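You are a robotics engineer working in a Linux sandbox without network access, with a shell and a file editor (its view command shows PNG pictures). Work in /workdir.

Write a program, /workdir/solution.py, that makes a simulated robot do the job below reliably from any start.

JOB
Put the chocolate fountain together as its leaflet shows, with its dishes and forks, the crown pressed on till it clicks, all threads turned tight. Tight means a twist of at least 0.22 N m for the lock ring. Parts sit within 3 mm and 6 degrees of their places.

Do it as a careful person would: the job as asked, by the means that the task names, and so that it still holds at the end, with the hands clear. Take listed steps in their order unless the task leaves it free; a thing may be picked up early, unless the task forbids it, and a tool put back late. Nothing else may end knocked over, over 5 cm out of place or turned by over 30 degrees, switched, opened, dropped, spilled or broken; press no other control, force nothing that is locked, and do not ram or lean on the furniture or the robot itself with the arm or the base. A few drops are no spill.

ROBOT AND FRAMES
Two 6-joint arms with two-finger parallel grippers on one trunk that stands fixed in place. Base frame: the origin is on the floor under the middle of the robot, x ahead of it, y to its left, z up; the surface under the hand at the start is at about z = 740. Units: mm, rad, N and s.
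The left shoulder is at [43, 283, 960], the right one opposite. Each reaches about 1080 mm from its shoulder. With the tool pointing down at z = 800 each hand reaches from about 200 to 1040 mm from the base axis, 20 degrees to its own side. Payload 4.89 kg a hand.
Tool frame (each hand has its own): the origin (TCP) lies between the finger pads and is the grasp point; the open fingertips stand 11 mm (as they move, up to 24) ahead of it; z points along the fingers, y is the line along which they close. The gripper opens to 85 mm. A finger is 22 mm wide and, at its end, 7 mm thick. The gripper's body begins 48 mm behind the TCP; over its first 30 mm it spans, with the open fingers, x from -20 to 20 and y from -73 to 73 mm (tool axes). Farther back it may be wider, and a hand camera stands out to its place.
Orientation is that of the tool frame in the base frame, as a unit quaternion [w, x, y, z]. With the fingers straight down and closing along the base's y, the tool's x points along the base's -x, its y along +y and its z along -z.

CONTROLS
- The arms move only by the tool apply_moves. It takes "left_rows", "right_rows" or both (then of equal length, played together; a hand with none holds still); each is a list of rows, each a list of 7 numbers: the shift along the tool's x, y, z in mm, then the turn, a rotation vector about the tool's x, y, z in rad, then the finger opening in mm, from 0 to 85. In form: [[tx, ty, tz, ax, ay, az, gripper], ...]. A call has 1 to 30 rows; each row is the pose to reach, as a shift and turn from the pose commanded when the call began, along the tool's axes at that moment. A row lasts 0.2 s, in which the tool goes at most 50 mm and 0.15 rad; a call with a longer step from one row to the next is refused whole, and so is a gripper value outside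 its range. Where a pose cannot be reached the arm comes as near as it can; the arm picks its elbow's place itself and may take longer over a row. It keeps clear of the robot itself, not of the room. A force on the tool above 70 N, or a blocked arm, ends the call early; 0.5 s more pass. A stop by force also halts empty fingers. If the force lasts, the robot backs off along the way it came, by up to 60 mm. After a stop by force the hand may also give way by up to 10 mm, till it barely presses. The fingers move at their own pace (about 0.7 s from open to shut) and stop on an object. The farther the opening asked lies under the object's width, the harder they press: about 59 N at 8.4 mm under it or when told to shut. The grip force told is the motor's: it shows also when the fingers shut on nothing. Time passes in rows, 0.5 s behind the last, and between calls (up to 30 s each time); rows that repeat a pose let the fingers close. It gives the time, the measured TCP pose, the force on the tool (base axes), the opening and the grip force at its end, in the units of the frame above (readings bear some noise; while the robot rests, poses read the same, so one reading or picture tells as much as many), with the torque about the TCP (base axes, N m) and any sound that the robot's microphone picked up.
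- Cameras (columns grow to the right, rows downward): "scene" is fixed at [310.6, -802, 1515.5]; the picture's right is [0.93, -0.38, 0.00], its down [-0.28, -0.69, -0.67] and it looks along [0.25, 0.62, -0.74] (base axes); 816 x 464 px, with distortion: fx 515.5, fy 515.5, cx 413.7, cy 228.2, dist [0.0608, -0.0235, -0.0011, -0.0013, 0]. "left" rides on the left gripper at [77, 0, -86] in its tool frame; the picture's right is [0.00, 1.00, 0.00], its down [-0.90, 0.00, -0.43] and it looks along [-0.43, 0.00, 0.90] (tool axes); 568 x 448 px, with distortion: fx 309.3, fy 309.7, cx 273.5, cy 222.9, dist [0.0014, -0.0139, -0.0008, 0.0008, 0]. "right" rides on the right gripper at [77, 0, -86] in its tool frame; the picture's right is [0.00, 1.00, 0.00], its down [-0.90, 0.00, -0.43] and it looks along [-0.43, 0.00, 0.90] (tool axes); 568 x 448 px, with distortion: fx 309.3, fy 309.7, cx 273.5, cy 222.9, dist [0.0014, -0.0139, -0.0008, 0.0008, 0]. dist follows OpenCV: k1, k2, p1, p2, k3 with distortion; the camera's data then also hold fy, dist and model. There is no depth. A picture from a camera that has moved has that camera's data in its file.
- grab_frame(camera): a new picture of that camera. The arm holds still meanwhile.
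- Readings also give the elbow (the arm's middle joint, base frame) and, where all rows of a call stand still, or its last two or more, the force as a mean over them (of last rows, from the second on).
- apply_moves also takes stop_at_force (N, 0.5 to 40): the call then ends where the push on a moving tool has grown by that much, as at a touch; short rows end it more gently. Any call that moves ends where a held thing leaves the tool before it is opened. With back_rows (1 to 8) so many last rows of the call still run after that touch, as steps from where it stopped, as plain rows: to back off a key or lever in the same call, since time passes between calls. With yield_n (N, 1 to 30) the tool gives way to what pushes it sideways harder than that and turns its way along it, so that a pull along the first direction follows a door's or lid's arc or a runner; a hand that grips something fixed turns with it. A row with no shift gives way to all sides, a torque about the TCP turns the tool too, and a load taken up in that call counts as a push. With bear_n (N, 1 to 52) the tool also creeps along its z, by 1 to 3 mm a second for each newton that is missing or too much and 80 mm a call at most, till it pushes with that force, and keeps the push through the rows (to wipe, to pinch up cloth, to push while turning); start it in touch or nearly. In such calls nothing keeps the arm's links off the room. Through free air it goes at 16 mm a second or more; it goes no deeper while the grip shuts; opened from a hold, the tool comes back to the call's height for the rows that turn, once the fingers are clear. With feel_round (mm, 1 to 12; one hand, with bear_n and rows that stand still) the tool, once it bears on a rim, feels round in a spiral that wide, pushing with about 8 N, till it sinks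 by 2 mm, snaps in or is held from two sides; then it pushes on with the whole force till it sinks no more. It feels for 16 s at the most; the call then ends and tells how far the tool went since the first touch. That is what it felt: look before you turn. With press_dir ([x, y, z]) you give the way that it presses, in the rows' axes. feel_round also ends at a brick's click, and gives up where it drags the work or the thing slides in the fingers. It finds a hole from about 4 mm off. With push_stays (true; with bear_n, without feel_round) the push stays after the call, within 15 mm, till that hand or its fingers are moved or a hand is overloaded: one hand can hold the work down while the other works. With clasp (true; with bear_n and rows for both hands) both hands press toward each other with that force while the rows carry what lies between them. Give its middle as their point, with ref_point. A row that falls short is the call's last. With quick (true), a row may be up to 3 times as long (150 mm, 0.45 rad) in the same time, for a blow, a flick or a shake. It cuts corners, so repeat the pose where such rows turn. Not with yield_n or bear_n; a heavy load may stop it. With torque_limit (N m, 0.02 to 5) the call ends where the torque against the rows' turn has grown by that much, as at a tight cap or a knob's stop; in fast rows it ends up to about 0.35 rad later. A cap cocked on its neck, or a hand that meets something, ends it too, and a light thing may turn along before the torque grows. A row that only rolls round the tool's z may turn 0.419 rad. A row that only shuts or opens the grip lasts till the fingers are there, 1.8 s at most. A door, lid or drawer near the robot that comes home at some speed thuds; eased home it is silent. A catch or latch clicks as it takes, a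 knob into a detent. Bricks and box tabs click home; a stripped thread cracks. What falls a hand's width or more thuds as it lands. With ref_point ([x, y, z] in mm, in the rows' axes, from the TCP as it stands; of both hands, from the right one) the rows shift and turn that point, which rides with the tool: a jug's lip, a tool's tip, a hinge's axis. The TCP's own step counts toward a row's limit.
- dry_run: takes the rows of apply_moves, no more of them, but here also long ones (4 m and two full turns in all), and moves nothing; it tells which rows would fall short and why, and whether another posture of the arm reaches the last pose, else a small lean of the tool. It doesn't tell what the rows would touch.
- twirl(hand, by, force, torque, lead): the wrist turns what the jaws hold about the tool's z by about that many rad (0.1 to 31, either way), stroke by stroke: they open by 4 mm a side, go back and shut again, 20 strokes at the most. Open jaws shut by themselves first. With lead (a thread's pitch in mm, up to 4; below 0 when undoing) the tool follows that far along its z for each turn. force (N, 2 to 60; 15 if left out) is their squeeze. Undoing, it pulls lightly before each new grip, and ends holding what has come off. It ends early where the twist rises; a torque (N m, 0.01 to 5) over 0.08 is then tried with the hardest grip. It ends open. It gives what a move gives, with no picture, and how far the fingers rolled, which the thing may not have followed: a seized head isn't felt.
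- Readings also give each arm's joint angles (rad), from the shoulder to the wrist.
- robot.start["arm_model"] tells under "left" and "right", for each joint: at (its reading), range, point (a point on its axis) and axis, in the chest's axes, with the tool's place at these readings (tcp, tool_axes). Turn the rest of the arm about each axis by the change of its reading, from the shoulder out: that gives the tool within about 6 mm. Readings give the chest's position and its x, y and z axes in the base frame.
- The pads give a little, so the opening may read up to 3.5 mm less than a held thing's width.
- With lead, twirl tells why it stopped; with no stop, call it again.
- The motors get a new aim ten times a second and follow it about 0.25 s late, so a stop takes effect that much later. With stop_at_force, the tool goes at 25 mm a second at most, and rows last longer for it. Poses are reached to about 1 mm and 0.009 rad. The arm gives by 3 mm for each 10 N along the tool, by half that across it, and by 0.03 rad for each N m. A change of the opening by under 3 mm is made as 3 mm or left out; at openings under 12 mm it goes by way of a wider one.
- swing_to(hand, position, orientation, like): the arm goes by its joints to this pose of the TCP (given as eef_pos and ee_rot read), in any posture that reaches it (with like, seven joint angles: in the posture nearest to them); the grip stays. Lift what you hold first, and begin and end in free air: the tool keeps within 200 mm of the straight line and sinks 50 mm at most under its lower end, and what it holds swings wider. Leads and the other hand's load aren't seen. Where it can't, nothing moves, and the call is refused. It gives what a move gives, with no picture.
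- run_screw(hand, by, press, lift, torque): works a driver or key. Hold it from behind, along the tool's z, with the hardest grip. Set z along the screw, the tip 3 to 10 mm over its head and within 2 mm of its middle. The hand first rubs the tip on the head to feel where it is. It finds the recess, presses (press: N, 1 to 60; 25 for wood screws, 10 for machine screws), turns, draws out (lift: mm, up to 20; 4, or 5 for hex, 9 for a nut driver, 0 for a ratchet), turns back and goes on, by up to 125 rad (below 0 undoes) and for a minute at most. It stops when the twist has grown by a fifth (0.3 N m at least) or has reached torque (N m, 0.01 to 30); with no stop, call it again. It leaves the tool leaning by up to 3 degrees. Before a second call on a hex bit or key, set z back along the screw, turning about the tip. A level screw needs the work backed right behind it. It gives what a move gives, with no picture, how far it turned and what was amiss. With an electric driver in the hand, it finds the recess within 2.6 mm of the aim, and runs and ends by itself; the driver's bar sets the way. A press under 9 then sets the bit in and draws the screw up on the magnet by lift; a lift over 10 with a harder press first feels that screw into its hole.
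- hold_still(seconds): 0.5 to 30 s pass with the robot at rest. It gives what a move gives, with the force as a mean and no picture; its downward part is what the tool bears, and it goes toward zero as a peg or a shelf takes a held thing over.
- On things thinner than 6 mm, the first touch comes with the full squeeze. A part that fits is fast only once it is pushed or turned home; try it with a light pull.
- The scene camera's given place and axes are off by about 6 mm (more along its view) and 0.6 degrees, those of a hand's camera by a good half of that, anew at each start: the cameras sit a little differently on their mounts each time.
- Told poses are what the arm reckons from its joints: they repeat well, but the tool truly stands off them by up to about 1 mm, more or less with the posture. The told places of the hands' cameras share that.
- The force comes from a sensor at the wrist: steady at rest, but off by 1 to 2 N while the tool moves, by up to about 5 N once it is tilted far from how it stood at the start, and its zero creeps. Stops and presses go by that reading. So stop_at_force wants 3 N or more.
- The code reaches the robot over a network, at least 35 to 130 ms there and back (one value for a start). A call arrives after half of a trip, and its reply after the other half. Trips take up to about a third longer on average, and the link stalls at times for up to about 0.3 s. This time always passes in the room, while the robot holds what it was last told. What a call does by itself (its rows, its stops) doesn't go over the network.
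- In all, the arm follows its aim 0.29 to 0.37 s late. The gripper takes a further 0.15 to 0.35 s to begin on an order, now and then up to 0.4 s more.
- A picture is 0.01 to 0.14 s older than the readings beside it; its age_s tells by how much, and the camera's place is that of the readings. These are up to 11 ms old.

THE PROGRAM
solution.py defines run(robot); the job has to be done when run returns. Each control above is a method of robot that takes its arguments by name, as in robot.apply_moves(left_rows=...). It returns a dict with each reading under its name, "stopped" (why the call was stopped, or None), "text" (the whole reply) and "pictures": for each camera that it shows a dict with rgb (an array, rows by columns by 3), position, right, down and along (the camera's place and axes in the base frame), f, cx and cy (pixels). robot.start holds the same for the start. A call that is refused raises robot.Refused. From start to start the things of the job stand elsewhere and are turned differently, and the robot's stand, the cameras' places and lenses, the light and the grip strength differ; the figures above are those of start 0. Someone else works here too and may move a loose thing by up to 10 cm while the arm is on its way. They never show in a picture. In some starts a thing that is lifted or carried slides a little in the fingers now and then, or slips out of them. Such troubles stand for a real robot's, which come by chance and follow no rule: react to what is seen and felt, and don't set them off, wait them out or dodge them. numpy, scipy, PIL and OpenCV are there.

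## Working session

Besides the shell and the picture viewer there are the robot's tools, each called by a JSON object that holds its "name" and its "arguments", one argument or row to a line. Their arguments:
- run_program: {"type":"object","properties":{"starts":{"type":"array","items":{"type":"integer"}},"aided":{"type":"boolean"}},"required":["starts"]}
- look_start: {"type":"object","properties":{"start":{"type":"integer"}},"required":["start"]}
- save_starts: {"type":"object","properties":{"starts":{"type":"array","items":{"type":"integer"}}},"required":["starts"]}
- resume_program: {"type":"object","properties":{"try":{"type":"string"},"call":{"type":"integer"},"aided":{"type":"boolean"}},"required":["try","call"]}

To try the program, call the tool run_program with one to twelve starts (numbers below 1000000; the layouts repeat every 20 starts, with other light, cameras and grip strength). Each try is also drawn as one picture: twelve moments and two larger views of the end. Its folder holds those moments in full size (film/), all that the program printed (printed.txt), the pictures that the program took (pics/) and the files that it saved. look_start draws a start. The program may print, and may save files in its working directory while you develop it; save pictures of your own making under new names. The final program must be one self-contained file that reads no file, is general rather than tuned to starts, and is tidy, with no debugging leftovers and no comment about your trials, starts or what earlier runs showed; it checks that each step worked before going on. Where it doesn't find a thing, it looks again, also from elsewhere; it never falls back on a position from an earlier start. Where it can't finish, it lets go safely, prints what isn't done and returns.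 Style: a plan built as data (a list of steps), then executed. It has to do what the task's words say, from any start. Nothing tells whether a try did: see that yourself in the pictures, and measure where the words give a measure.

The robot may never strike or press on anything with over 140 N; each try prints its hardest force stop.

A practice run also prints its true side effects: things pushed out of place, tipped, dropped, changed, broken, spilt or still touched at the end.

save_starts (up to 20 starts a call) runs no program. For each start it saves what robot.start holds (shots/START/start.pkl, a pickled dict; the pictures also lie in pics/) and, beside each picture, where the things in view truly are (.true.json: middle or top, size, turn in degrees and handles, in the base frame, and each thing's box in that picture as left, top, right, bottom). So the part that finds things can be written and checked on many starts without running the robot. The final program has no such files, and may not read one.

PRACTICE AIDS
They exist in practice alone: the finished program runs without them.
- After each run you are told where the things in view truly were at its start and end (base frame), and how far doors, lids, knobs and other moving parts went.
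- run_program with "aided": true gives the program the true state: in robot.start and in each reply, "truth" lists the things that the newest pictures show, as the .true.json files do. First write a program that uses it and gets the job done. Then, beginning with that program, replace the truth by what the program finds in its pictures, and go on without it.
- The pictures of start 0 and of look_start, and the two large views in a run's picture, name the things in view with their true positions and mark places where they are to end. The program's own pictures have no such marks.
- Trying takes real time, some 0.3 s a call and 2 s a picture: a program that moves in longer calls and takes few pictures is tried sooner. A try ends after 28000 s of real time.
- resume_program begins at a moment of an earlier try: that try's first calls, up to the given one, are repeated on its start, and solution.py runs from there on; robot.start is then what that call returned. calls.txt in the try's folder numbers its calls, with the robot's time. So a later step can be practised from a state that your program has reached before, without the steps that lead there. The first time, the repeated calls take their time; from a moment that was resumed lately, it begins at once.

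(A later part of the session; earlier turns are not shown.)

```bash
cd /workdir && cat src/e_job.py
```

```text
# ---------------------------------------------------------------- the job

SEEN = 0.2  # the merit from which a thing counts as seen
SURE = 0.28  # the same for a thing that may lie in any way, or is easily mistaken
HARD = 7  # the cost from which a pose is not used
FLAT = [8, 8, 0, 0, 0, 0.06]  # how a thing that stands on the table may be off
NUDGED = [2, 2, 0, 0, 0, 0.015]  # how the fountain may be off since it was last sighted


@dataclass(frozen=True)
class Seat:
    """Where a part belongs."""
    part: Part
    foot: tuple  # in the frame of the fountain's base
    entry: float  # from how far above that it has to come straight down
    proud: float = 0.0  # how much higher it may stay till it is turned or pressed home


class Job:
    """The robot, what it knows of the table, and what it can do there."""

    def __init__(self, robot):
        self.robot = robot
        self.arms = [Arm(robot, 'left'), Arm(robot, 'right')]
        self.base, self.leaflets, self.clutter = None, [], Cloud(np.zeros((0, 3)), 0)
        self.loose, self.fitted, self.begun = [], {}, []
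        self.corners = np.array([[250.0, -700], [1200, 600]])  # of the part of the table that is searched
        self.surveyed = False
        self.trail = np.array([600.0, 0, TABLE])  # where a part was last sought

    # ------------------------------------------------------------ getting about

    @property
    def floor(self):
        """The hands stay high till it is known what stands on the table."""
        return Plane(UP, TABLE if self.surveyed else TABLE + 170)

    @property
    def fountain(self):
        return [self.base, *self.fitted.values()] if self.base else []

    @property
    def things(self):
        return self.fountain + self.leaflets + self.loose

    @property
    def clicked(self):
        return any(arm.clicked for arm in self.arms)

    def obstacles(self, arm):
        other = self.arms[arm is self.arms[0]]
        parked = Cloud(other.balls([other.home], 85)[0][0], 50)
        return [self.floor, Plane([-1, 0, 0], -self.corners[1, 0]), self.clutter, parked, *self.things]

    def place_of(self, seat):
        return self.base.pose.outer(seat.foot)

    def travel(self, arm, goal):
        """Parks the other arm and brings this one to goal."""
        for other in self.arms:
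            if other is not arm:
                self.park(other, other.home)
        steer(arm, goal, self.obstacles(arm))

    def park(self, arm, goal):
        if length(arm.aim.p - goal.p) > 10:
            arm.spread()
            steer(arm, goal, [self.floor, self.clutter, *self.things])

    def look_at(self, point, distance, earlier=()):
        """A picture of a point from a free side, well apart from the earlier views."""
        choices = []
        for arm in self.arms:
            tools, costs = [], []
            for yaw, pitch in itertools.product(circle(12), (-0.2, 0.1, 0.4)):
                sight = attitude(yaw, pitch) @ [-0.43, 0, 0.9]
                eye = point - sight * distance
                hidden = not unhidden(point[None] - sight * 30, eye, lambda p: distance_to(self.things, p))[0]
                tools.append(Pose(eye - attitude(yaw, pitch) @ [77, 0, -86], attitude(yaw, pitch)))
                costs.append(length(tools[-1].p - arm.aim.p) / 600 + 5 * hidden
                             + sum(4 * np.exp(-length(eye - view.camera.p) / 120) for view in earlier))
            costs = costs + strain(arm, tools, 0, 85, [Plane(UP, TABLE + 150), *self.obstacles(arm)])
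            choices.append((costs.min(), arm, tools[costs.argmin()]))
        cost, arm, tool = min(choices, key=lambda choice: choice[0])
        if not np.isfinite(cost):
            raise Setback('there is no free place to look from')
        arm.spread()
        self.travel(arm, tool)
        return arm.look()

    def look_round(self, point, distance, earlier=(), count=2):
        views = []
        for _ in range(count):
            views.append(self.look_at(point, distance, [*earlier, *views]))
        return views

    # ------------------------------------------------------------ finding things

    def sweep(self, arm, again=0):
        """Pictures of the arm's half of the table from high above; from other places each time again."""
        outer, inner = (290, 20) if arm.side == 'left' else (-430, -130)
        views = []
        for x, y, pitch in ((450, outer, 0), (700, outer, 0.15), (700, inner, 0.15), (450, inner, 0)):
            yaw = (0, -0.6, 0.6)[again % 3]
            arm.spread()
            self.travel(arm, Pose([x - 30 * again, y + 130 * yaw, 1080], attitude(yaw, pitch + 0.05 * again)))
            views.append(arm.look())
        return views

    def find_base(self, views):
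        rests = [Pose(R=turn(UP * yaw)) for yaw in circle(90)]
        found = search(BASE, rests, views, (330, -420), (980, 420), step=6, count=4)
        note('base', [round(f[0], 2) for f in found])  #dev
        return found[0][1] if found and found[0][0] > SEEN else None

    def find_leaflets(self, views):
        rests = [Pose(R=turn(UP * yaw)) for yaw in np.arange(-0.35, 0.36, 0.035)]
        self.leaflets = []
        for score, thing in search(LEAFLET, rests, views, (600, -600), (1200, 1000), step=8):
            if score > SEEN and all(length(thing.pose.p - other.pose.p) > 380 for other in self.leaflets):
                self.leaflets.append(thing)
            note('leaflet', round(score, 2), thing.pose.p, thing in self.leaflets)  #dev

    def missing(self, part):
        return part.count - sum(thing.shape is part for thing in self.things)

    @property
    def lacking(self):
        return [part for part in PARTS if self.missing(part)]

    def find_parts(self, parts, views, corners, enough, any_way=True, perched=False):
        """Adds the missing parts that the pictures show with enough merit to the map; gives doubtful ones."""
        found, added, corners = [], [], np.clip(corners, *self.corners)
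        for part in filter(self.missing, parts):
            rests = part.rests(part.tilts if any_way else part.tilts[:1])
            flat = search(part, rests, views, *corners, self.things, count=4 + 3 * self.missing(part))
            found += flat
            if perched and sum(score > SURE for score, _ in flat) < self.missing(part):
                found += search_perched(part, views, *corners, self.things)
        found.sort(key=lambda entry: -entry[0])

        def wanted(thing):
            return (self.missing(thing.shape) and thing.middle[0] < self.corners[1, 0] - 20
                    and not any(overlap(thing, other) for other in added))

        for score, thing in found:
            if score > enough and wanted(thing):
                added.append(thing)
                self.loose.append(thing)
                note('found', thing.shape.name, round(score, 2), thing.middle, round(thing.pose.lean, 2), check=thing)  #dev
        return [thing for score, thing in found if score > SEEN / 2 and wanted(thing)]

    def inspect(self, doubtful, perched=False):
        """Looks closely at things that may be missing parts."""
        for thing in doubtful:
            if self.missing(thing.shape):
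                note('inspect', thing.shape.name, thing.middle, round(thing.pose.lean, 2))  #dev
                views = self.look_round(thing.middle, 260, count=3)
                patch = around(thing.middle, thing.shape.reach + 30)
                self.find_parts([thing.shape], views, patch, SEEN, perched=perched)

    def calibrate(self, arm, views):
        """Fits the arm's camera mount, and the base with it, to pictures of the base from all round."""
        for back, yaw, pitch in ((150, 0, 0.5), (0, 0, 0), (0, 1.9, 0), (0, -1.9, 0)):
            self.travel(arm, Pose(self.base.pose.p + [-back, 0, 210], attitude(yaw, pitch)))
            views.append(arm.look())
        fit([self.base], views, FLAT, reaches=(10, 8, 6, 4, 3, 2, 1.5, 1.5), calibrate=True)
        note('calibrated', match(self.base, views), self.base.pose.p, arm.mount.pose.p)  #dev
        if match(self.base, views[-4:])[0] < 0.4:
            self.base, arm.mount.pose = None, Pose()
            raise Setback('the base is not where it was seen')

    def survey(self, attempt):
        """Finds the base, calibrates both cameras on it, and finds everything else."""
        views = []
        for arm in self.arms:
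            own = self.sweep(arm, attempt)
            self.base = self.base or self.find_base(own)
            if not self.base:
                raise Setback('the base is not in sight')
            self.find_leaflets(views + own)
            self.calibrate(arm, own)
            views += own
        self.find_leaflets(views)
        self.corners[:, 0] = find_front(views), min((t.pose.p[0] for t in self.leaflets), default=970) + 195
        doubtful = self.find_parts(PARTS, views, self.corners, SEEN, any_way=False)
        self.clutter = find_clutter(views, self.things, *self.corners)
        self.inspect(doubtful[:4])
        self.comb(PARTS)
        self.surveyed = True

    def review(self, views, place, reach):
        """Strikes from the map the loose things round a place that the pictures show to be gone; gives them."""
        gone = []
        for thing in [thing for thing in self.loose if length((thing.middle - place)[:2]) < reach]:
            covers, probe = [other for other in self.things if other is not thing], Thing(thing.shape, thing.pose)
            fit([probe], views, [2, 2, 0, 0, 0, 0.03], covers=covers)
            quality, coverage = match(probe, views, covers)
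            note('review', thing.shape.name, round(quality, 2), round(coverage, 2), probe.middle - thing.middle) if quality < 0.3 and coverage > 0.5 else None  #dev
            if coverage > 0.5 and quality < SEEN:
                self.loose.remove(thing)
                gone.append(thing)
        return gone

    def hunt(self, place):
        """Brings the map up to date round a place, and seeks the missing parts there."""
        views, self.trail = [], np.r_[place[:2], TABLE + 20]
        for again in (False, True):
            if not again or self.lacking:
                views += self.look_round(self.trail, 380, views)
                self.review(views, place, 220)
                doubtful = self.find_parts(PARTS, views, around(place, 240), SURE, perched=again)
                self.inspect(doubtful[:3] if again else doubtful[:1], perched=again)

    def comb(self, parts):
        """Seeks these parts patch by patch all over the table, if they are missing."""
        (near, right), (far, left) = self.corners
        places = lattice(np.linspace(near + 110, far - 150, 3), np.linspace(right + 130, left - 130, 5), [TABLE + 20])
        for place in sorted(places.reshape(-1, 3), key=lambda place: length(place - self.trail)):
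            if any(map(self.missing, parts)):
                self.inspect(self.find_parts(parts, self.look_round(place, 380), around(place, 180), SURE)[:1])
        for part in filter(self.missing, parts):
            raise Impasse(f'the {part.name} is nowhere to be seen')

    def sight(self, thing, view):
        """Fits a loose thing to a close picture, and makes sure that it is still where it was."""
        self.loose.remove(thing)
        part, mark = thing.shape, thing.pose.outer(thing.shape.mark[1])
        guesses = [Thing(part, thing.pose @ Pose(R=turn(UP * spin))) for spin in circle(1 if part.round else 8)]
        for guess in guesses:
            settle(guess, [view], self.things, (5, 4, 3, 2, 1.5, 1.5))
        score, best = max(((merit(guess, [view], self.things), guess) for guess in guesses), key=lambda e: e[0])
        rests = part.rests([min(part.tilts, key=lambda tilt: abs(tilt - thing.pose.lean))])
        rivals = search(part, list(rests), [view], *around(mark, 30), self.things, step=2, count=3)
        note('sight', part.name, round(score, 2), best.middle - thing.middle, [(round(s, 2), t.middle - thing.middle) for s, t in rivals[:1]], show=(view, [best]), check=best)  #dev
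        if rivals and rivals[0][0] > score + 0.04:
            score, best = rivals[0]
        ends = np.outer([0, part.height], UP)
        if score < 0.6 * SEEN or length(best.pose.outer(ends) - thing.pose.outer(ends)).max() > 7:
            raise Setback(f'the {part.name} is not where it was', mark)
        thing.pose = best.pose
        self.loose.append(thing)

    def shift_fountain(self, motion):
        for thing in self.fountain:
            thing.pose = motion @ thing.pose

    def sight_fountain(self, view, covers=(), swivel=0.0):
        """Fits the fountain, which may have turned by swivel, to a picture. If it is gone, it is sought."""
        before, covers = self.base.pose, [*covers, *self.fountain]
        turns = [Pose(before.p, turn(UP * yaw)) @ Pose(-before.p) for yaw in np.arange(-swivel, swivel + 0.001, 0.015)]
        self.shift_fountain(likeliest(turns, self.base, view, covers)[0])
        fit(self.fountain, [view], NUDGED, covers=covers)
        quality, coverage = match(self.base, [view], covers)
        note('fountain', round(quality, 2), round(coverage, 2), self.base.pose.p - before.p, round(np.degrees(turn_vector(self.base.pose.R @ before.R.T)[2]), 1))  #dev
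        if quality < 0.25 and coverage > 0.1:
            base = self.find_base(self.look_round(before.outer(UP * 230), 260, count=3))
            if not base:
                raise Setback('the base is not in sight')
            self.shift_fountain(base.pose @ self.base.pose.inverse())
            raise Setback('the fountain is not where it was')

    def sight_load(self, arm, view):
        """Fits the held part to a picture, as it may have slid or swung in the fingers.

        A fork is seen edge on, so that its swing doesn't show; one that has moved far is taken anew.
        """
        part, start = arm.held.shape, view.tool @ arm.held.pose
        pads, doubt = view.tool @ Pose([0, 0, 12]), 0.003
        swings = [0] if part is FORK else np.arange(-0.36, 0.37, 0.03)
        slides = [pads @ Pose([x, 0, z], turn([0, swing, 0])) @ pads.inverse()
                  for x, z, swing in itertools.product(range(-12, 13, 2), range(-8, 17, 2), swings)]
        sway = (0.04, 0.03, 0.04) if part is BASIN else (0.012, 0 if part is FORK else 0.015, 0.012)
        found = []
        for slide in [Pose()] + likeliest(slides, Thing(part, start), view, doubt=doubt)[:4]:
            thing = Thing(part, slide @ start)
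            fit([thing], [view], [1.5, 1, 1, *sway], view.tool.R)
            shift = length(thing.pose.outer(part.hull) - start.outer(part.hull)).max()
            found.append((match(thing, [view])[0] - doubt * shift + 0.02 * (not found), shift, thing))
        quality, shift, thing = max(found, key=lambda entry: entry[0])
        note('load', [round(f[0], 2) for f in found], 'moved', (thing.pose.p - start.p) @ view.tool.R, np.degrees(turn_vector(thing.pose.R @ start.R.T) @ view.tool.R), show=(view, [thing, *self.fountain]), check=thing)  #dev
< truncated lines 282-352 >
...r obstacle in self.obstacles(arm) if obstacle is not thing]
                tools = [line @ Pose([first + step, aside, TABLE + 3 + fingertip(0)], attitude(yaw))
                         for step in range(0, 81, 20)]
                room = [distance_to(others[1:], hull[::5] + line.R[:, 0] * step).min() for step in (20, 45, 70)]
                cost = crowding(min(room) + 3, 1.5) + 2 * crowding(room[-1], 15) - first / 100
                if cost < best[0] and tools[-1].p[0] > self.corners[0, 0] + 100:
                    cost += strain(arm, tools, 0, 0, others).max() + strain(arm, tools[:1], 90, 0, [*others, thing])[0]
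                    best = min(best, (cost, (arm, tools[0], tools[-1])), key=lambda entry: entry[0])
        if best[1]:
            arm, start, end = best[1]
            note('shove', round(best[0], 2), arm.side, start.p, end.p)  #dev
            arm.opening = 0.0
            self.travel(arm, start + UP * 90)
            arm.retreat = start + UP * 90
            if not arm.creep(start, 6):
                arm.retreat = None
                arm.creep(end, 8)
            arm.back_out(arm.aim + UP * 90)
            raise Setback(f'the {things[0].shape.name} had to be pushed into the open', end.p)

    def take(self, seat):
        """Picks up a part for the seat, or at least so that it can be set down better; gives the arm."""
        part = seat.part
        if not any(thing.shape is part for thing in self.loose):
            self.comb([part])
        things = [thing for thing in self.loose if thing.shape is part]
        choice = (self.choose(things, lambda *hold: self.onto_seat(*hold, seat)) or self.choose(things, self.onto_table)
                  or self.shove(things) or self.choose(things, self.onto_table, 2 * HARD))
        if not choice:
            raise Impasse(f'there is no way to take the {part.name}')
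        arm, thing, way, index = choice

        def grasp():
            return list(grips(thing))[way][1][index]

        rise = UP * self.headroom(thing, grasp())
        arm.opening = self.gape(clamped(thing, grasp()))
        self.travel(arm, grasp() + rise)
        view = arm.look()
        self.sight(thing, view)
        for other in self.review([view], thing.middle, 160):
            raise Setback(f'the {other.shape.name} is not where it was', thing.middle)
        arm.glide(grasp() + rise - UP * 12)
        arm.retreat = grasp() + rise
        arm.creep(grasp(), 6)
        if arm.tool.p[2] - grasp().p[2] > 3:
            raise Setback(f'the hand did not get down to the {part.name}', thing.middle)
        self.sight(thing, arm.look())
        width = span(clamped(thing, arm.tool))
        arm.set_fingers(width - 9)
        note('grip', arm.width, round(width, 1), arm.tool.p - grasp().p)  #dev
        for each in self.arms:
            each.clicked = False
        if not -min(3.5, width / 2) < arm.width - width < 4:
            raise Setback(f'the fingers did not get hold of the {part.name}', thing.middle)
        self.loose.remove(thing)
        arm.held = clamped(thing, arm.tool)
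        arm.back_out(arm.aim + rise)
        return arm

    def lower(self, arm, seat):
        """Aims the held part at its seat and lets it down; tells whether it got there."""
        def tool(height):
            return carrying(arm.aim, arm.held, self.place_of(seat) + UP * height)

        def seated():
            off = (arm.tool @ arm.held.pose).p - self.place_of(seat)
            note('down', off)  #dev
            return length(off[:2]) < 5 and -3.5 < off[2] < seat.proud + 3

        for _ in range(3):
            view = arm.look()
            self.sight_fountain(view, [self.sight_load(arm, view)])
            goal = tool(seat.entry + 10)
            off = length((goal.p - arm.aim.p)[:2]) + 60 * length(turn_vector(goal.R @ arm.aim.R.T))
            arm.glide(goal if off < 3 else tool(seat.entry + 20), step=10)
            if off < 3:
                break
        arm.retreat = tool(seat.entry + 25)
        if arm.creep(tool(-6)) and not seated() and seat.part is not FORK:
            arm.bear_down(10, feel_round=4)
            arm.creep(arm.aim + UP * (tool(-6).p[2] - arm.aim.p[2]))
        for angle in circle(4):
            if seat.part is FORK and not seated() and arm.tool.p[2] < tool(20).p[2]:
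                aside = turn(UP * angle) @ [1.5, 0, 0]
                arm.glide(tool(arm.tool.p[2] - tool(0).p[2] + 4) + aside)
                arm.creep(tool(-6) + aside, 6)
        return seated()

    def let_go(self, arm):
        """Opens the fingers and gives the thing that they held, where it is now."""
        load, arm.held = arm.held, None
        thing = Thing(load.shape, arm.tool @ load.pose)
        arm.set_fingers(max(self.gape(load), arm.width + 12))
        return thing

    def check(self, seat, views, proud=0.0):
        """Whether the pictures show the part on its seat, or no more than proud above it.

        The part is sought where the fingers left it and where it belongs, as it may have settled.
        """
        thing, place = self.fitted[seat], self.place_of(seat)
        covers = [other for other in self.fountain if other is not thing]
        height = np.clip(thing.pose.p[2] - place[2], 0, proud)
        found = []
        for pose in (thing.pose, Pose(place + UP * height, righting(thing.pose.axis) @ thing.pose.R)):
            guess = Thing(seat.part, pose)
            fit([guess], views, [1.5, 1.5, 1.5, 0.015, 0.015, 0 if seat.part.round else 0.3], covers=covers)
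            found.append((match(guess, views, covers)[0], guess.pose))
        quality, pose = max(found, key=lambda entry: entry[0])
        seen, off = quality > (SURE if seat.part is FORK else SEEN), pose.p - place
        if seen:
            thing.pose = pose
        note('check', seat.part.name, [round(f[0], 2) for f in found], off, round(np.degrees(pose.lean), 1), show=(views[-1], [thing, *covers]), check=thing)  #dev
        return seen and length(off[:2]) < 4 and -4 < off[2] < proud + 3.5 and pose.lean < 0.1

    def confirm(self, seat, views, proud=0.0):
        """Makes sure that a part is on its seat, with further pictures if these leave a doubt."""
        if not self.check(seat, views, proud):
            views = self.look_round(self.fitted[seat].middle, 260)
            fit(self.fountain, views, NUDGED)
            if not self.check(seat, views, proud):
                del self.fitted[seat]
                raise Setback(f'the {seat.part.name} is not on its seat', self.place_of(seat))

    def assemble(self, attempt, seat):
        """Sets a part on its seat, and before it any that has been knocked off its own."""
        if seat not in self.begun:
            self.begun.append(seat)
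        for due in self.begun:
            if due not in self.fitted:
                self.fetch(due)

    def fetch(self, seat):
        """Takes a part from the table and sets it on its seat."""
        arm = self.take(seat)
        cost, tool = self.onto_seat(arm, arm.aim, arm.held, seat)
        if cost > HARD:
            raise Setback(f'the {seat.part.name} has to be set down and taken anew')
        self.travel(arm, tool + UP * (seat.entry + 25))
        for _ in range(2):
            if self.lower(arm, seat):
                break
            arm.glide(arm.retreat, step=8)
        else:
            raise Setback(f'the {seat.part.name} does not go onto its seat')
        thing = self.fitted[seat] = self.let_go(arm)
        arm.back_out(arm.aim + UP * max(seat.entry + 25, self.headroom(thing, arm.aim)))
        self.confirm(seat, [arm.look()], seat.proud)

    def over(self, point, opening, rise):
        """Brings an arm, fingers down, to rise over the pose that has its fingertips at the point."""
        tools = [Pose(point + UP * fingertip(opening), attitude(yaw)) for yaw in (-0.6, 0, 0.6)]
        costs = [strain(arm, [tool + UP * 20 for tool in tools], rise, opening, self.obstacles(arm))
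                 + length(arm.aim.p - point) / 500 for arm in self.arms]
        which, index = np.unravel_index(np.argmin(costs), np.shape(costs))
        arm = self.arms[which]
        arm.opening = opening
        self.travel(arm, tools[index] + UP * rise)
        self.sight_fountain(arm.look())
        return arm

    def tighten(self, attempt, seat, torque):
        """Turns the lock ring down its thread till the twist reaches torque."""
        ring = self.fitted[seat]
        height = UP * (ring.pose.p[2] - self.place_of(seat)[2])
        arm = self.over(self.place_of(seat) + height + UP * 5, 66.0, 60)
        goal = Pose(self.place_of(seat) + height + UP * (4 + fingertip(RING.width)), arm.aim.R)
        arm.retreat = goal + UP * 60
        arm.glide(goal + UP * 30)
        arm.creep(goal)
        for _ in range(5):
            reply = self.robot.twirl(hand=arm.side, by=25, force=15, torque=torque, lead=2)
            arm.follow(reply, None)
            said(arm, reply, {'twirl': 1})  #dev
            if 'rose to the torque' in reply['text']:
                break
        tight = 'rose to the torque' in reply['text']
        ring.pose = Pose(self.place_of(seat))
        arm.back_out(arm.aim + UP * 60)
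        view = arm.look()
        self.sight_fountain(view, swivel=0.75)
        if not (tight and self.check(seat, [view])):
            raise Setback('the lock ring is not tight')

    def press(self, attempt, seat):
        """Presses the crown down by its rim till it clicks."""
        arm = self.over(self.place_of(seat) + UP * CROWN.height, 34.0, 40)
        goal = Pose(self.place_of(seat) + UP * (CROWN.height + fingertip(34)), arm.aim.R)
        arm.retreat = goal + UP * 40
        arm.glide(goal + UP * 15)
        arm.creep(goal - UP * 3, 5)
        for force in (25, 40, 52):
            if not self.clicked:
                arm.bear_down(force)
        arm.back_out(arm.retreat)
        if not self.clicked:
            raise Setback('the crown has not clicked')

    def look_over(self, attempt):
        """Looks at the fountain from both sides, and sets right what has left its seat."""
        self.assemble(attempt, self.begun[-1])
        views = []
        for side in (-1, 1):
            views.append(self.look_at(self.base.pose.outer([110 * side, 0, 100]), 300, views))
        for seat in self.begun:
            if match(self.fitted[seat], views, self.fountain)[1] > 0.4:
                self.confirm(seat, views)

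    def put_down(self, arm):
        """Sets the held part down on a free spot or, failing that, where it came from; gives the place."""
        load = arm.held
        cost, spot = self.onto_table(arm, arm.aim, load)
        origin = load.source.pose @ load.pose.inverse()
        for goal in (spot, origin) if np.isfinite(cost) else (origin,):
            above = goal + UP * (self.headroom(Thing(load.shape, goal @ load.pose), goal) + 15)
            note('put down', round(cost, 2), goal.p, attitude_angles(goal.R), round((goal @ arm.held.pose).lean, 2))  #dev
            try:
                self.travel(arm, above)
                break
            except Setback:
                if goal is origin or arm.lost_load():
                    raise
        arm.retreat = above
        arm.creep(goal - UP * 8, 5)
        thing = self.let_go(arm)
        arm.back_out(above)
        return thing.middle

    def free_hands(self):
        """Gets the hands empty and out into the open; gives the place where a part was set down."""
        place = None
        for arm in self.arms:
            if arm.lost_load():
                arm.held = None
            if arm.retreat:
                if not arm.held:
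                    arm.set_fingers(max(arm.opening, arm.width + 12))
                arm.back_out(arm.retreat)
            if arm.held:
                place = self.put_down(arm)
        return place

    def recover(self, setback):
        """Frees the hands, and finds out how things stand now."""
        place = self.free_hands()
        place = setback.place if place is None else place
        if self.surveyed and place is not None:
            for seat, thing in list(self.fitted.items())[-1:]:
                if length((place - thing.middle)[:2]) < 150 and seat.part in (AUGER, TOWER):
                    self.confirm(seat, [self.look_at(thing.middle, 260)])
            self.hunt(place)

    def withdraw(self, attempt):
        """Draws both hands back, to where they overlook the table."""
        self.free_hands()
        for arm in self.arms:
            self.park(arm, Pose([340, 330 * arm.sign, 1180], attitude(-0.7 * arm.sign, 0.25)))


# ---------------------------------------------------------------- the plan

RING_SEAT = Seat(RING, (0, 0, 65), entry=43, proud=9)
CROWN_SEAT = Seat(CROWN, (0, 0, 200.5), entry=12, proud=2.5)

PLAN = [
    ('find the base and the parts', Job.survey),
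    *((f'dish {n} into its well', Job.assemble, Seat(DISH, (*well, 16), entry=75))
      for n, well in enumerate(WELLS, 1)),
    ('basin over the boss', Job.assemble, Seat(BASIN, (0, 0, 62), entry=46)),
    ('lock ring onto the boss', Job.assemble, RING_SEAT),
    ('lock ring turned tight', Job.tighten, RING_SEAT, 0.32),
    ('auger onto the drive pin', Job.assemble, Seat(AUGER, (0, 0, 94), entry=14)),
    ('tower over the auger', Job.assemble, Seat(TOWER, (0, 0, 79), entry=129)),
    ('large tier onto the tower', Job.assemble, Seat(LARGE_TIER, (0, 0, 101), entry=110)),
    ('medium tier onto the tower', Job.assemble, Seat(MEDIUM_TIER, (0, 0, 133), entry=78)),
    ('small tier onto the tower', Job.assemble, Seat(SMALL_TIER, (0, 0, 163), entry=48)),
    ('crown onto the tower', Job.assemble, CROWN_SEAT),
    ('crown pressed till it clicks', Job.press, CROWN_SEAT),
    *((f'fork {n} into its holder', Job.assemble, Seat(FORK, (*hole, 28), entry=56))
      for n, hole in enumerate(HOLES, 1)),
    ('all looked over', Job.look_over),
    ('hands clear', Job.withdraw),
]


def carry_out(job, action, arguments=(), attempts=10):
    """Does one step, trying again after setbacks; gives the reason if it can't be done."""
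    trouble = None
    for attempt in range(attempts):
        try:
            if trouble and action is not Job.withdraw:
                job.recover(trouble)
            action(job, attempt, *arguments)
            return None
        except Impasse as reason:
            return reason
        except Setback as setback:
            trouble = setback
        except job.robot.Refused as refusal:
            trouble = Setback(f'a call was refused: {refusal}')
        print(f'  {trouble}')
    return trouble


def run(robot):
    job = Job(robot)
    watch(job)  #dev
    for index, (name, action, *arguments) in enumerate(PLAN):
        reason = carry_out(job, action, arguments)
        if reason:
            carry_out(job, Job.withdraw)
            print(f'Stopped: {reason}. Not done: ' + '; '.join(step[0] for step in PLAN[index:-1]))
            return
        print(f'done: {name}')
```

```bash
cd /workdir && sed -n 280,356p src/e_job.py; cat src/b_shapes.py
```

```text
        quality, shift, thing = max(found, key=lambda entry: entry[0])
        note('load', [round(f[0], 2) for f in found], 'moved', (thing.pose.p - start.p) @ view.tool.R, np.degrees(turn_vector(thing.pose.R @ start.R.T) @ view.tool.R), show=(view, [thing, *self.fountain]), check=thing)  #dev
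        if quality < SEEN or part is FORK and shift > 7:
            raise Setback(f'the {part.name} has shifted in the fingers')
        arm.held.pose = view.tool.inverse() @ thing.pose
        return thing

    # ------------------------------------------------------------ handling parts

    @staticmethod
    def gape(load):
        """The opening with which the fingers pass a load."""
        return span(load) + (30 if load.shape is BASIN else 14 if load.shape is FORK else 22)

    @staticmethod
    def headroom(thing, tool):
        """How far over a grasp the fingertips are well clear of the thing."""
        top = thing.pose.outer(thing.shape.hull)[:, 2].max()
        return top + 30 - tool.outer([(x, y, 24) for x in (-11, 11) for y in (-20, 20)])[:, 2].min()

    def easiest(self, arm, load, tools, rise, costs):
        """Of some tool poses for setting down a load, the cost and the pose of the best."""
        obstacles = [obstacle for obstacle in self.obstacles(arm) if obstacle is not load.source]
        costs = costs + strain(arm, tools, rise, self.gape(load), obstacles)
        return costs.min(), tools[costs.argmin()]

    def onto_seat(self, arm, tool, load, seat):
        """The best way to set a load on its seat."""
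        tools = [carrying(tool, load, self.place_of(seat), spin) for spin in circle(24)]
        return self.easiest(arm, load, tools, seat.entry + 25, 0.05 * np.abs(wrap(circle(24))))

    def onto_table(self, arm, tool, load):
        """The best way to set a load on a free spot of the table, in its usual rest or the next to it."""
        spots = lattice(np.arange(self.corners[0, 0] + 100, 800, 25), range(-500, 400, 25), [TABLE]).reshape(-1, 3)
        others = [self.clutter.tree.data, *(t.pose.outer(t.shape.hull) for t in self.things if t is not load.source)]
        room = cKDTree(np.vstack(others) * [1, 1, 0] + UP * TABLE).query(spots)[0]
        spot = spots[np.argmax(np.minimum(room, 140) - 0.1 * length(spots - [600, 250 * arm.sign, TABLE]))]
        tools, costs = [], []
        for (rank, tilt), spin in itertools.product(enumerate(load.shape.tilts[:2]), circle(12)):
            trial = carrying(tool, load, spot, spin, tilt)
            pose = trial @ load.pose
            foot = np.r_[pose.outer(load.shape.middle)[:2], pose.outer(load.shape.hull)[:, 2].min()]
            tools.append(trial + (spot - foot))
            costs.append(2 * rank + 0.5 * (1 - arm.sign * pose.axis[1]))
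        return self.easiest(arm, load, tools, 60, costs)

    def choose(self, things, setting, limit=HARD):
        """The best of these things to take and set down so, as (arm, thing, index of the way, of the pose)."""
        best = (limit, None)
        for arm, thing in itertools.product(self.arms, things):
            extra = 0.4 * (length(arm.aim.p - arm.home.p) < 10) + max(0, -arm.sign * thing.middle[1]) / 300
            for way, (cost, tools) in enumerate(grips(thing)):
                if cost + extra >= best[0]:
                    continue
                rise, opening = self.headroom(thing, tools[0]), self.gape(clamped(thing, tools[0]))
                costs = strain(arm, tools, rise, opening, self.obstacles(arm), target=thing)
                tool, cost = tools[costs.argmin()], cost + extra + costs.min()
                if cost < best[0]:
                    cost += setting(arm, tool, clamped(thing, tool))[0]
                    best = min(best, (cost, (arm, thing, way, costs.argmin())), key=lambda entry: entry[0])
        note('choice', round(best[0], 2), *(best[1] and (best[1][0].side, best[1][1].middle, attitude_angles(list(grips(best[1][1]))[best[1][2]][1][best[1][3]].R)) or ()))  #dev
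        return best[1]

    def shove(self, things):
        """Pushes one of these parts, which the fingers can't get round, toward the open, if there is a way to."""
        best = (HARD, None)
        for thing, angle, aside in itertools.product(things, circle(12), (0, -4, 4)):
            line = Pose(thing.pose.outer(thing.shape.mark[1]) * [1, 1, 0], turn(UP * (thing.pose.heading + angle)))
            hull = thing.pose.outer(thing.shape.hull)
            ahead, across, _ = line.inner(hull).T
            first = ahead[np.abs(across - aside) < 12].min(initial=0) - 22
            for arm, yaw in itertools.product(self.arms, (0, np.pi)):
                others = [obstacle for obstacle in self.obstacles(arm) if obstacle is not thing]
                tools = [line @ Pose([first + step, aside, TABLE + 3 + fingertip(0)], attitude(yaw))
                         for step in range(0, 81, 20)]
                room = [distance_to(others[1:], hull[::5] + line.R[:, 0] * step).min() for step in (20, 45, 70)]
                cost = crowding(min(room) + 3, 1.5) + 2 * crowding(room[-1], 15) - first / 100
# ---------------------------------------------------------------- the things of the job

class Part(Shape):
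    """A kind of loose part, with its axis along z and its foot at z = 0.

    width: what lies between the pads that hold it; band: the heights that the pads may cover;
    tilts: the leans of its axis in which it can rest on the table, the usual one first.
    """

    def __init__(self, name, count, width, band, tilts, *looks):
        super().__init__(*looks)
        self.name, self.count, self.width, self.band, self.tilts = name, count, width, band, tilts
        self.round = not any(isinstance(solid, Flight) for solid in self.solids)

    def rests(self, tilts):
        """Poses on a table at z = 0, with the mark over the origin."""
        for tilt in tilts:
            tipped = turn([0, tilt, 0])
            origin = -tipped @ self.mark[1] * [1, 1, 0] - UP * (self.hull @ tipped[2]).min()
            headings = 1 + int(np.sin(tilt) * (12 + 1.5 * self.reach))
            spins = 1 if self.round else 10 if headings == 1 else 3
            for heading, spin in itertools.product(circle(headings), circle(spins)):
                yield Pose(R=turn(UP * heading)) @ Pose(origin, tipped @ turn(UP * spin))


def circle(count):
    return np.arange(count) * 2 * np.pi / count


def post(radius, low, high):
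    return [(0, low), (radius, low), (radius, high), (0, high)]


def ring_of(tint, radius, z):
    return [(tint, (radius * np.cos(a), radius * np.sin(a), z)) for a in circle(4)]


def tier(name, dome, inner):
    """A dome, given from its edge inward, with a collar 12 mm high on top."""
    outer, foot = dome[-1]
    top = foot + 12
    under = [(r - 2.5, max(z - 2.5, 0)) for r, z in reversed(dome[:-2])]
    solid = Solid(dome + [(outer, top), (inner, top), (inner, foot - 2)] + under)
    return Part(name, 1, 2 * outer, (foot + 2, top), [0], [solid],
                [rim(*dome[0]), rim(outer, top), rim(inner, top)], ('busy', (0, 0, top)))


WELLS = [(-83, -68.2), (83, -68.2)]
HOLES = [(-94, 80), (-94, 38), (94, 80), (94, 38)]
HOLDERS = [(-93.9, 59), (93.9, 59)]

BASE = Shape(
    [Solid(post(31.5, 2.4, 22.9), core=(86, 70)),
     Solid([(0, 23), (66, 23), (63.1, 58.3), (58, 62), (0, 62)]),
     Solid(post(14.9, 62, 92.8)),
     Solid(post(3.2, 93, 106.5)),
     *(Solid(post(11.6, 23, 83.1), at, (0, 23.1)) for at in HOLDERS)],
    [*(rim(22.9, 22.3, at) for at in WELLS),
     *(rim(11.6, z, at, (0, 23.1)) for at in HOLDERS for z in (23, 83.1))],
    ('red', (*HOLDERS[0], 80)),
    [*(('red', (*at, 80)) for at in 2 * HOLDERS), *ring_of('dark', 92, 23)])
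LEAFLET = Shape(
    [Wedge(420, 297, np.radians(60), 240)], [], ('white', (5, 0, 8)),
    [('white', (s / 2, y, s * 0.866)) for s in (6, 100, 200, 290) for y in (0, -204, 204)])
DISH = Part(
    'dish', 2, 56, (14, 35), [0, np.pi / 2, np.pi],
    [Solid([(0, 0), (22, 0), (22, 8), (27.6, 12), (28, 35), (24.7, 35), (24.7, 14), (19, 10), (0, 10)])],
    [rim(28, 35), rim(24.7, 35), rim(22, 0)], ('busy', (0, 0, 35)))
BASIN = Part(
    'basin', 1, 3.2, (13, 31), [0],
    [Solid([(15.7, 0), (63, 0), (76.5, 31.5), (73, 31.5), (61.3, 3), (15.7, 3)])],
    [rim(76.5, 31.5), rim(72.2, 30.3), rim(61.3, 3.3), rim(15.7, 3)], ('busy', (0, 0, 3)))
RING = Part(
    'lock ring', 1, 51, (3, 14), [0],
    [Solid([(16.3, 0), (25.7, 0.5), (25.5, 13.4), (15.2, 13.4), (15, 1.3)])], [rim(15.2, 13.4)],
    ('dark', (0, 0, 7)), ring_of('dark', 20, 14))
AUGER = Part(
    'auger', 1, 21.6, (78, 106), [0, np.pi / 2],
    [Solid([(0, 0), (10.7, 0), (10.7, 15.3), (4, 15.3), (4, 114), (0, 114)]), Flight(11, 16, 19, 105, 2)],
    [rim(10.7, 15.3)], ('busy', (0, 0, 60)), [('grey', (0, 0, z)) for z in (8, 30, 50, 70)])
TOWER = Part(
    'tower', 1, 29.6, (104, 131), [0, 1.66],
    [Solid([(19, 0), (22.8, 0), (22.8, 40), (19.8, 40), (19.8, 70.5), (17.1, 70.5), (17.1, 100),
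            (14.9, 100), (14.8, 131.7), (11.4, 131.7), (11.4, 30)])],
    [rim(22.8, 40), rim(19.8, 70.5), rim(17.1, 100), rim(14.8, 131.7), rim(11.4, 131.7)],
    ('busy', (0, 0, 120)))
LARGE_TIER = tier('large tier', [(56.9, 0), (50, 8.5), (40, 17), (30, 21.5), (23.7, 22)], 19.9)
MEDIUM_TIER = tier('medium tier', [(46.9, 0), (41, 7.5), (33, 15), (25, 19.5), (21.1, 20)], 17.2)
SMALL_TIER = tier('small tier', [(37, 0), (33, 6.5), (27, 13.5), (21.5, 17.5), (18.8, 18)], 14.9)
CROWN = Part(
    'crown', 1, 47.6, (12, 32), [0, 1.39, np.pi],
    [Solid([(15, 0), (19.5, 0), (19.5, 18.6), (23.7, 24.8), (21.1, 24.8), (11.8, 15), (11.8, 10), (15, 10)])],
    [rim(23.7, 24.8), rim(11.8, 15)], ('red', (0, 0, 20)), ring_of('red', 18, 21))
FORK = Part(
    'fork', 4, 12.4, (94, 114), [np.pi / 2],
    [Solid([(0, 0), (1.3, 18), (1.3, 41), (3, 47), (3, 56), (6.3, 56), (6.3, 129.5), (4.8, 132), (0, 132)])],
    [rim(6.3, 56, spacing=1), rim(4.8, 132, spacing=1)],
    ('orange', (0, 0, 94)),
    [*(('orange', (0, 0, z)) for z in (60, 82, 106, 128)), *(('gleam', (0, 0, z)) for z in (10, 30, 50)),
     *(('grey', spot) for spot in ((0, -16, 94), (0, 16, 94), (0, 0, 143)))])
PARTS = [DISH, BASIN, RING, AUGER, TOWER, LARGE_TIER, MEDIUM_TIER, SMALL_TIER, CROWN, FORK]
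```

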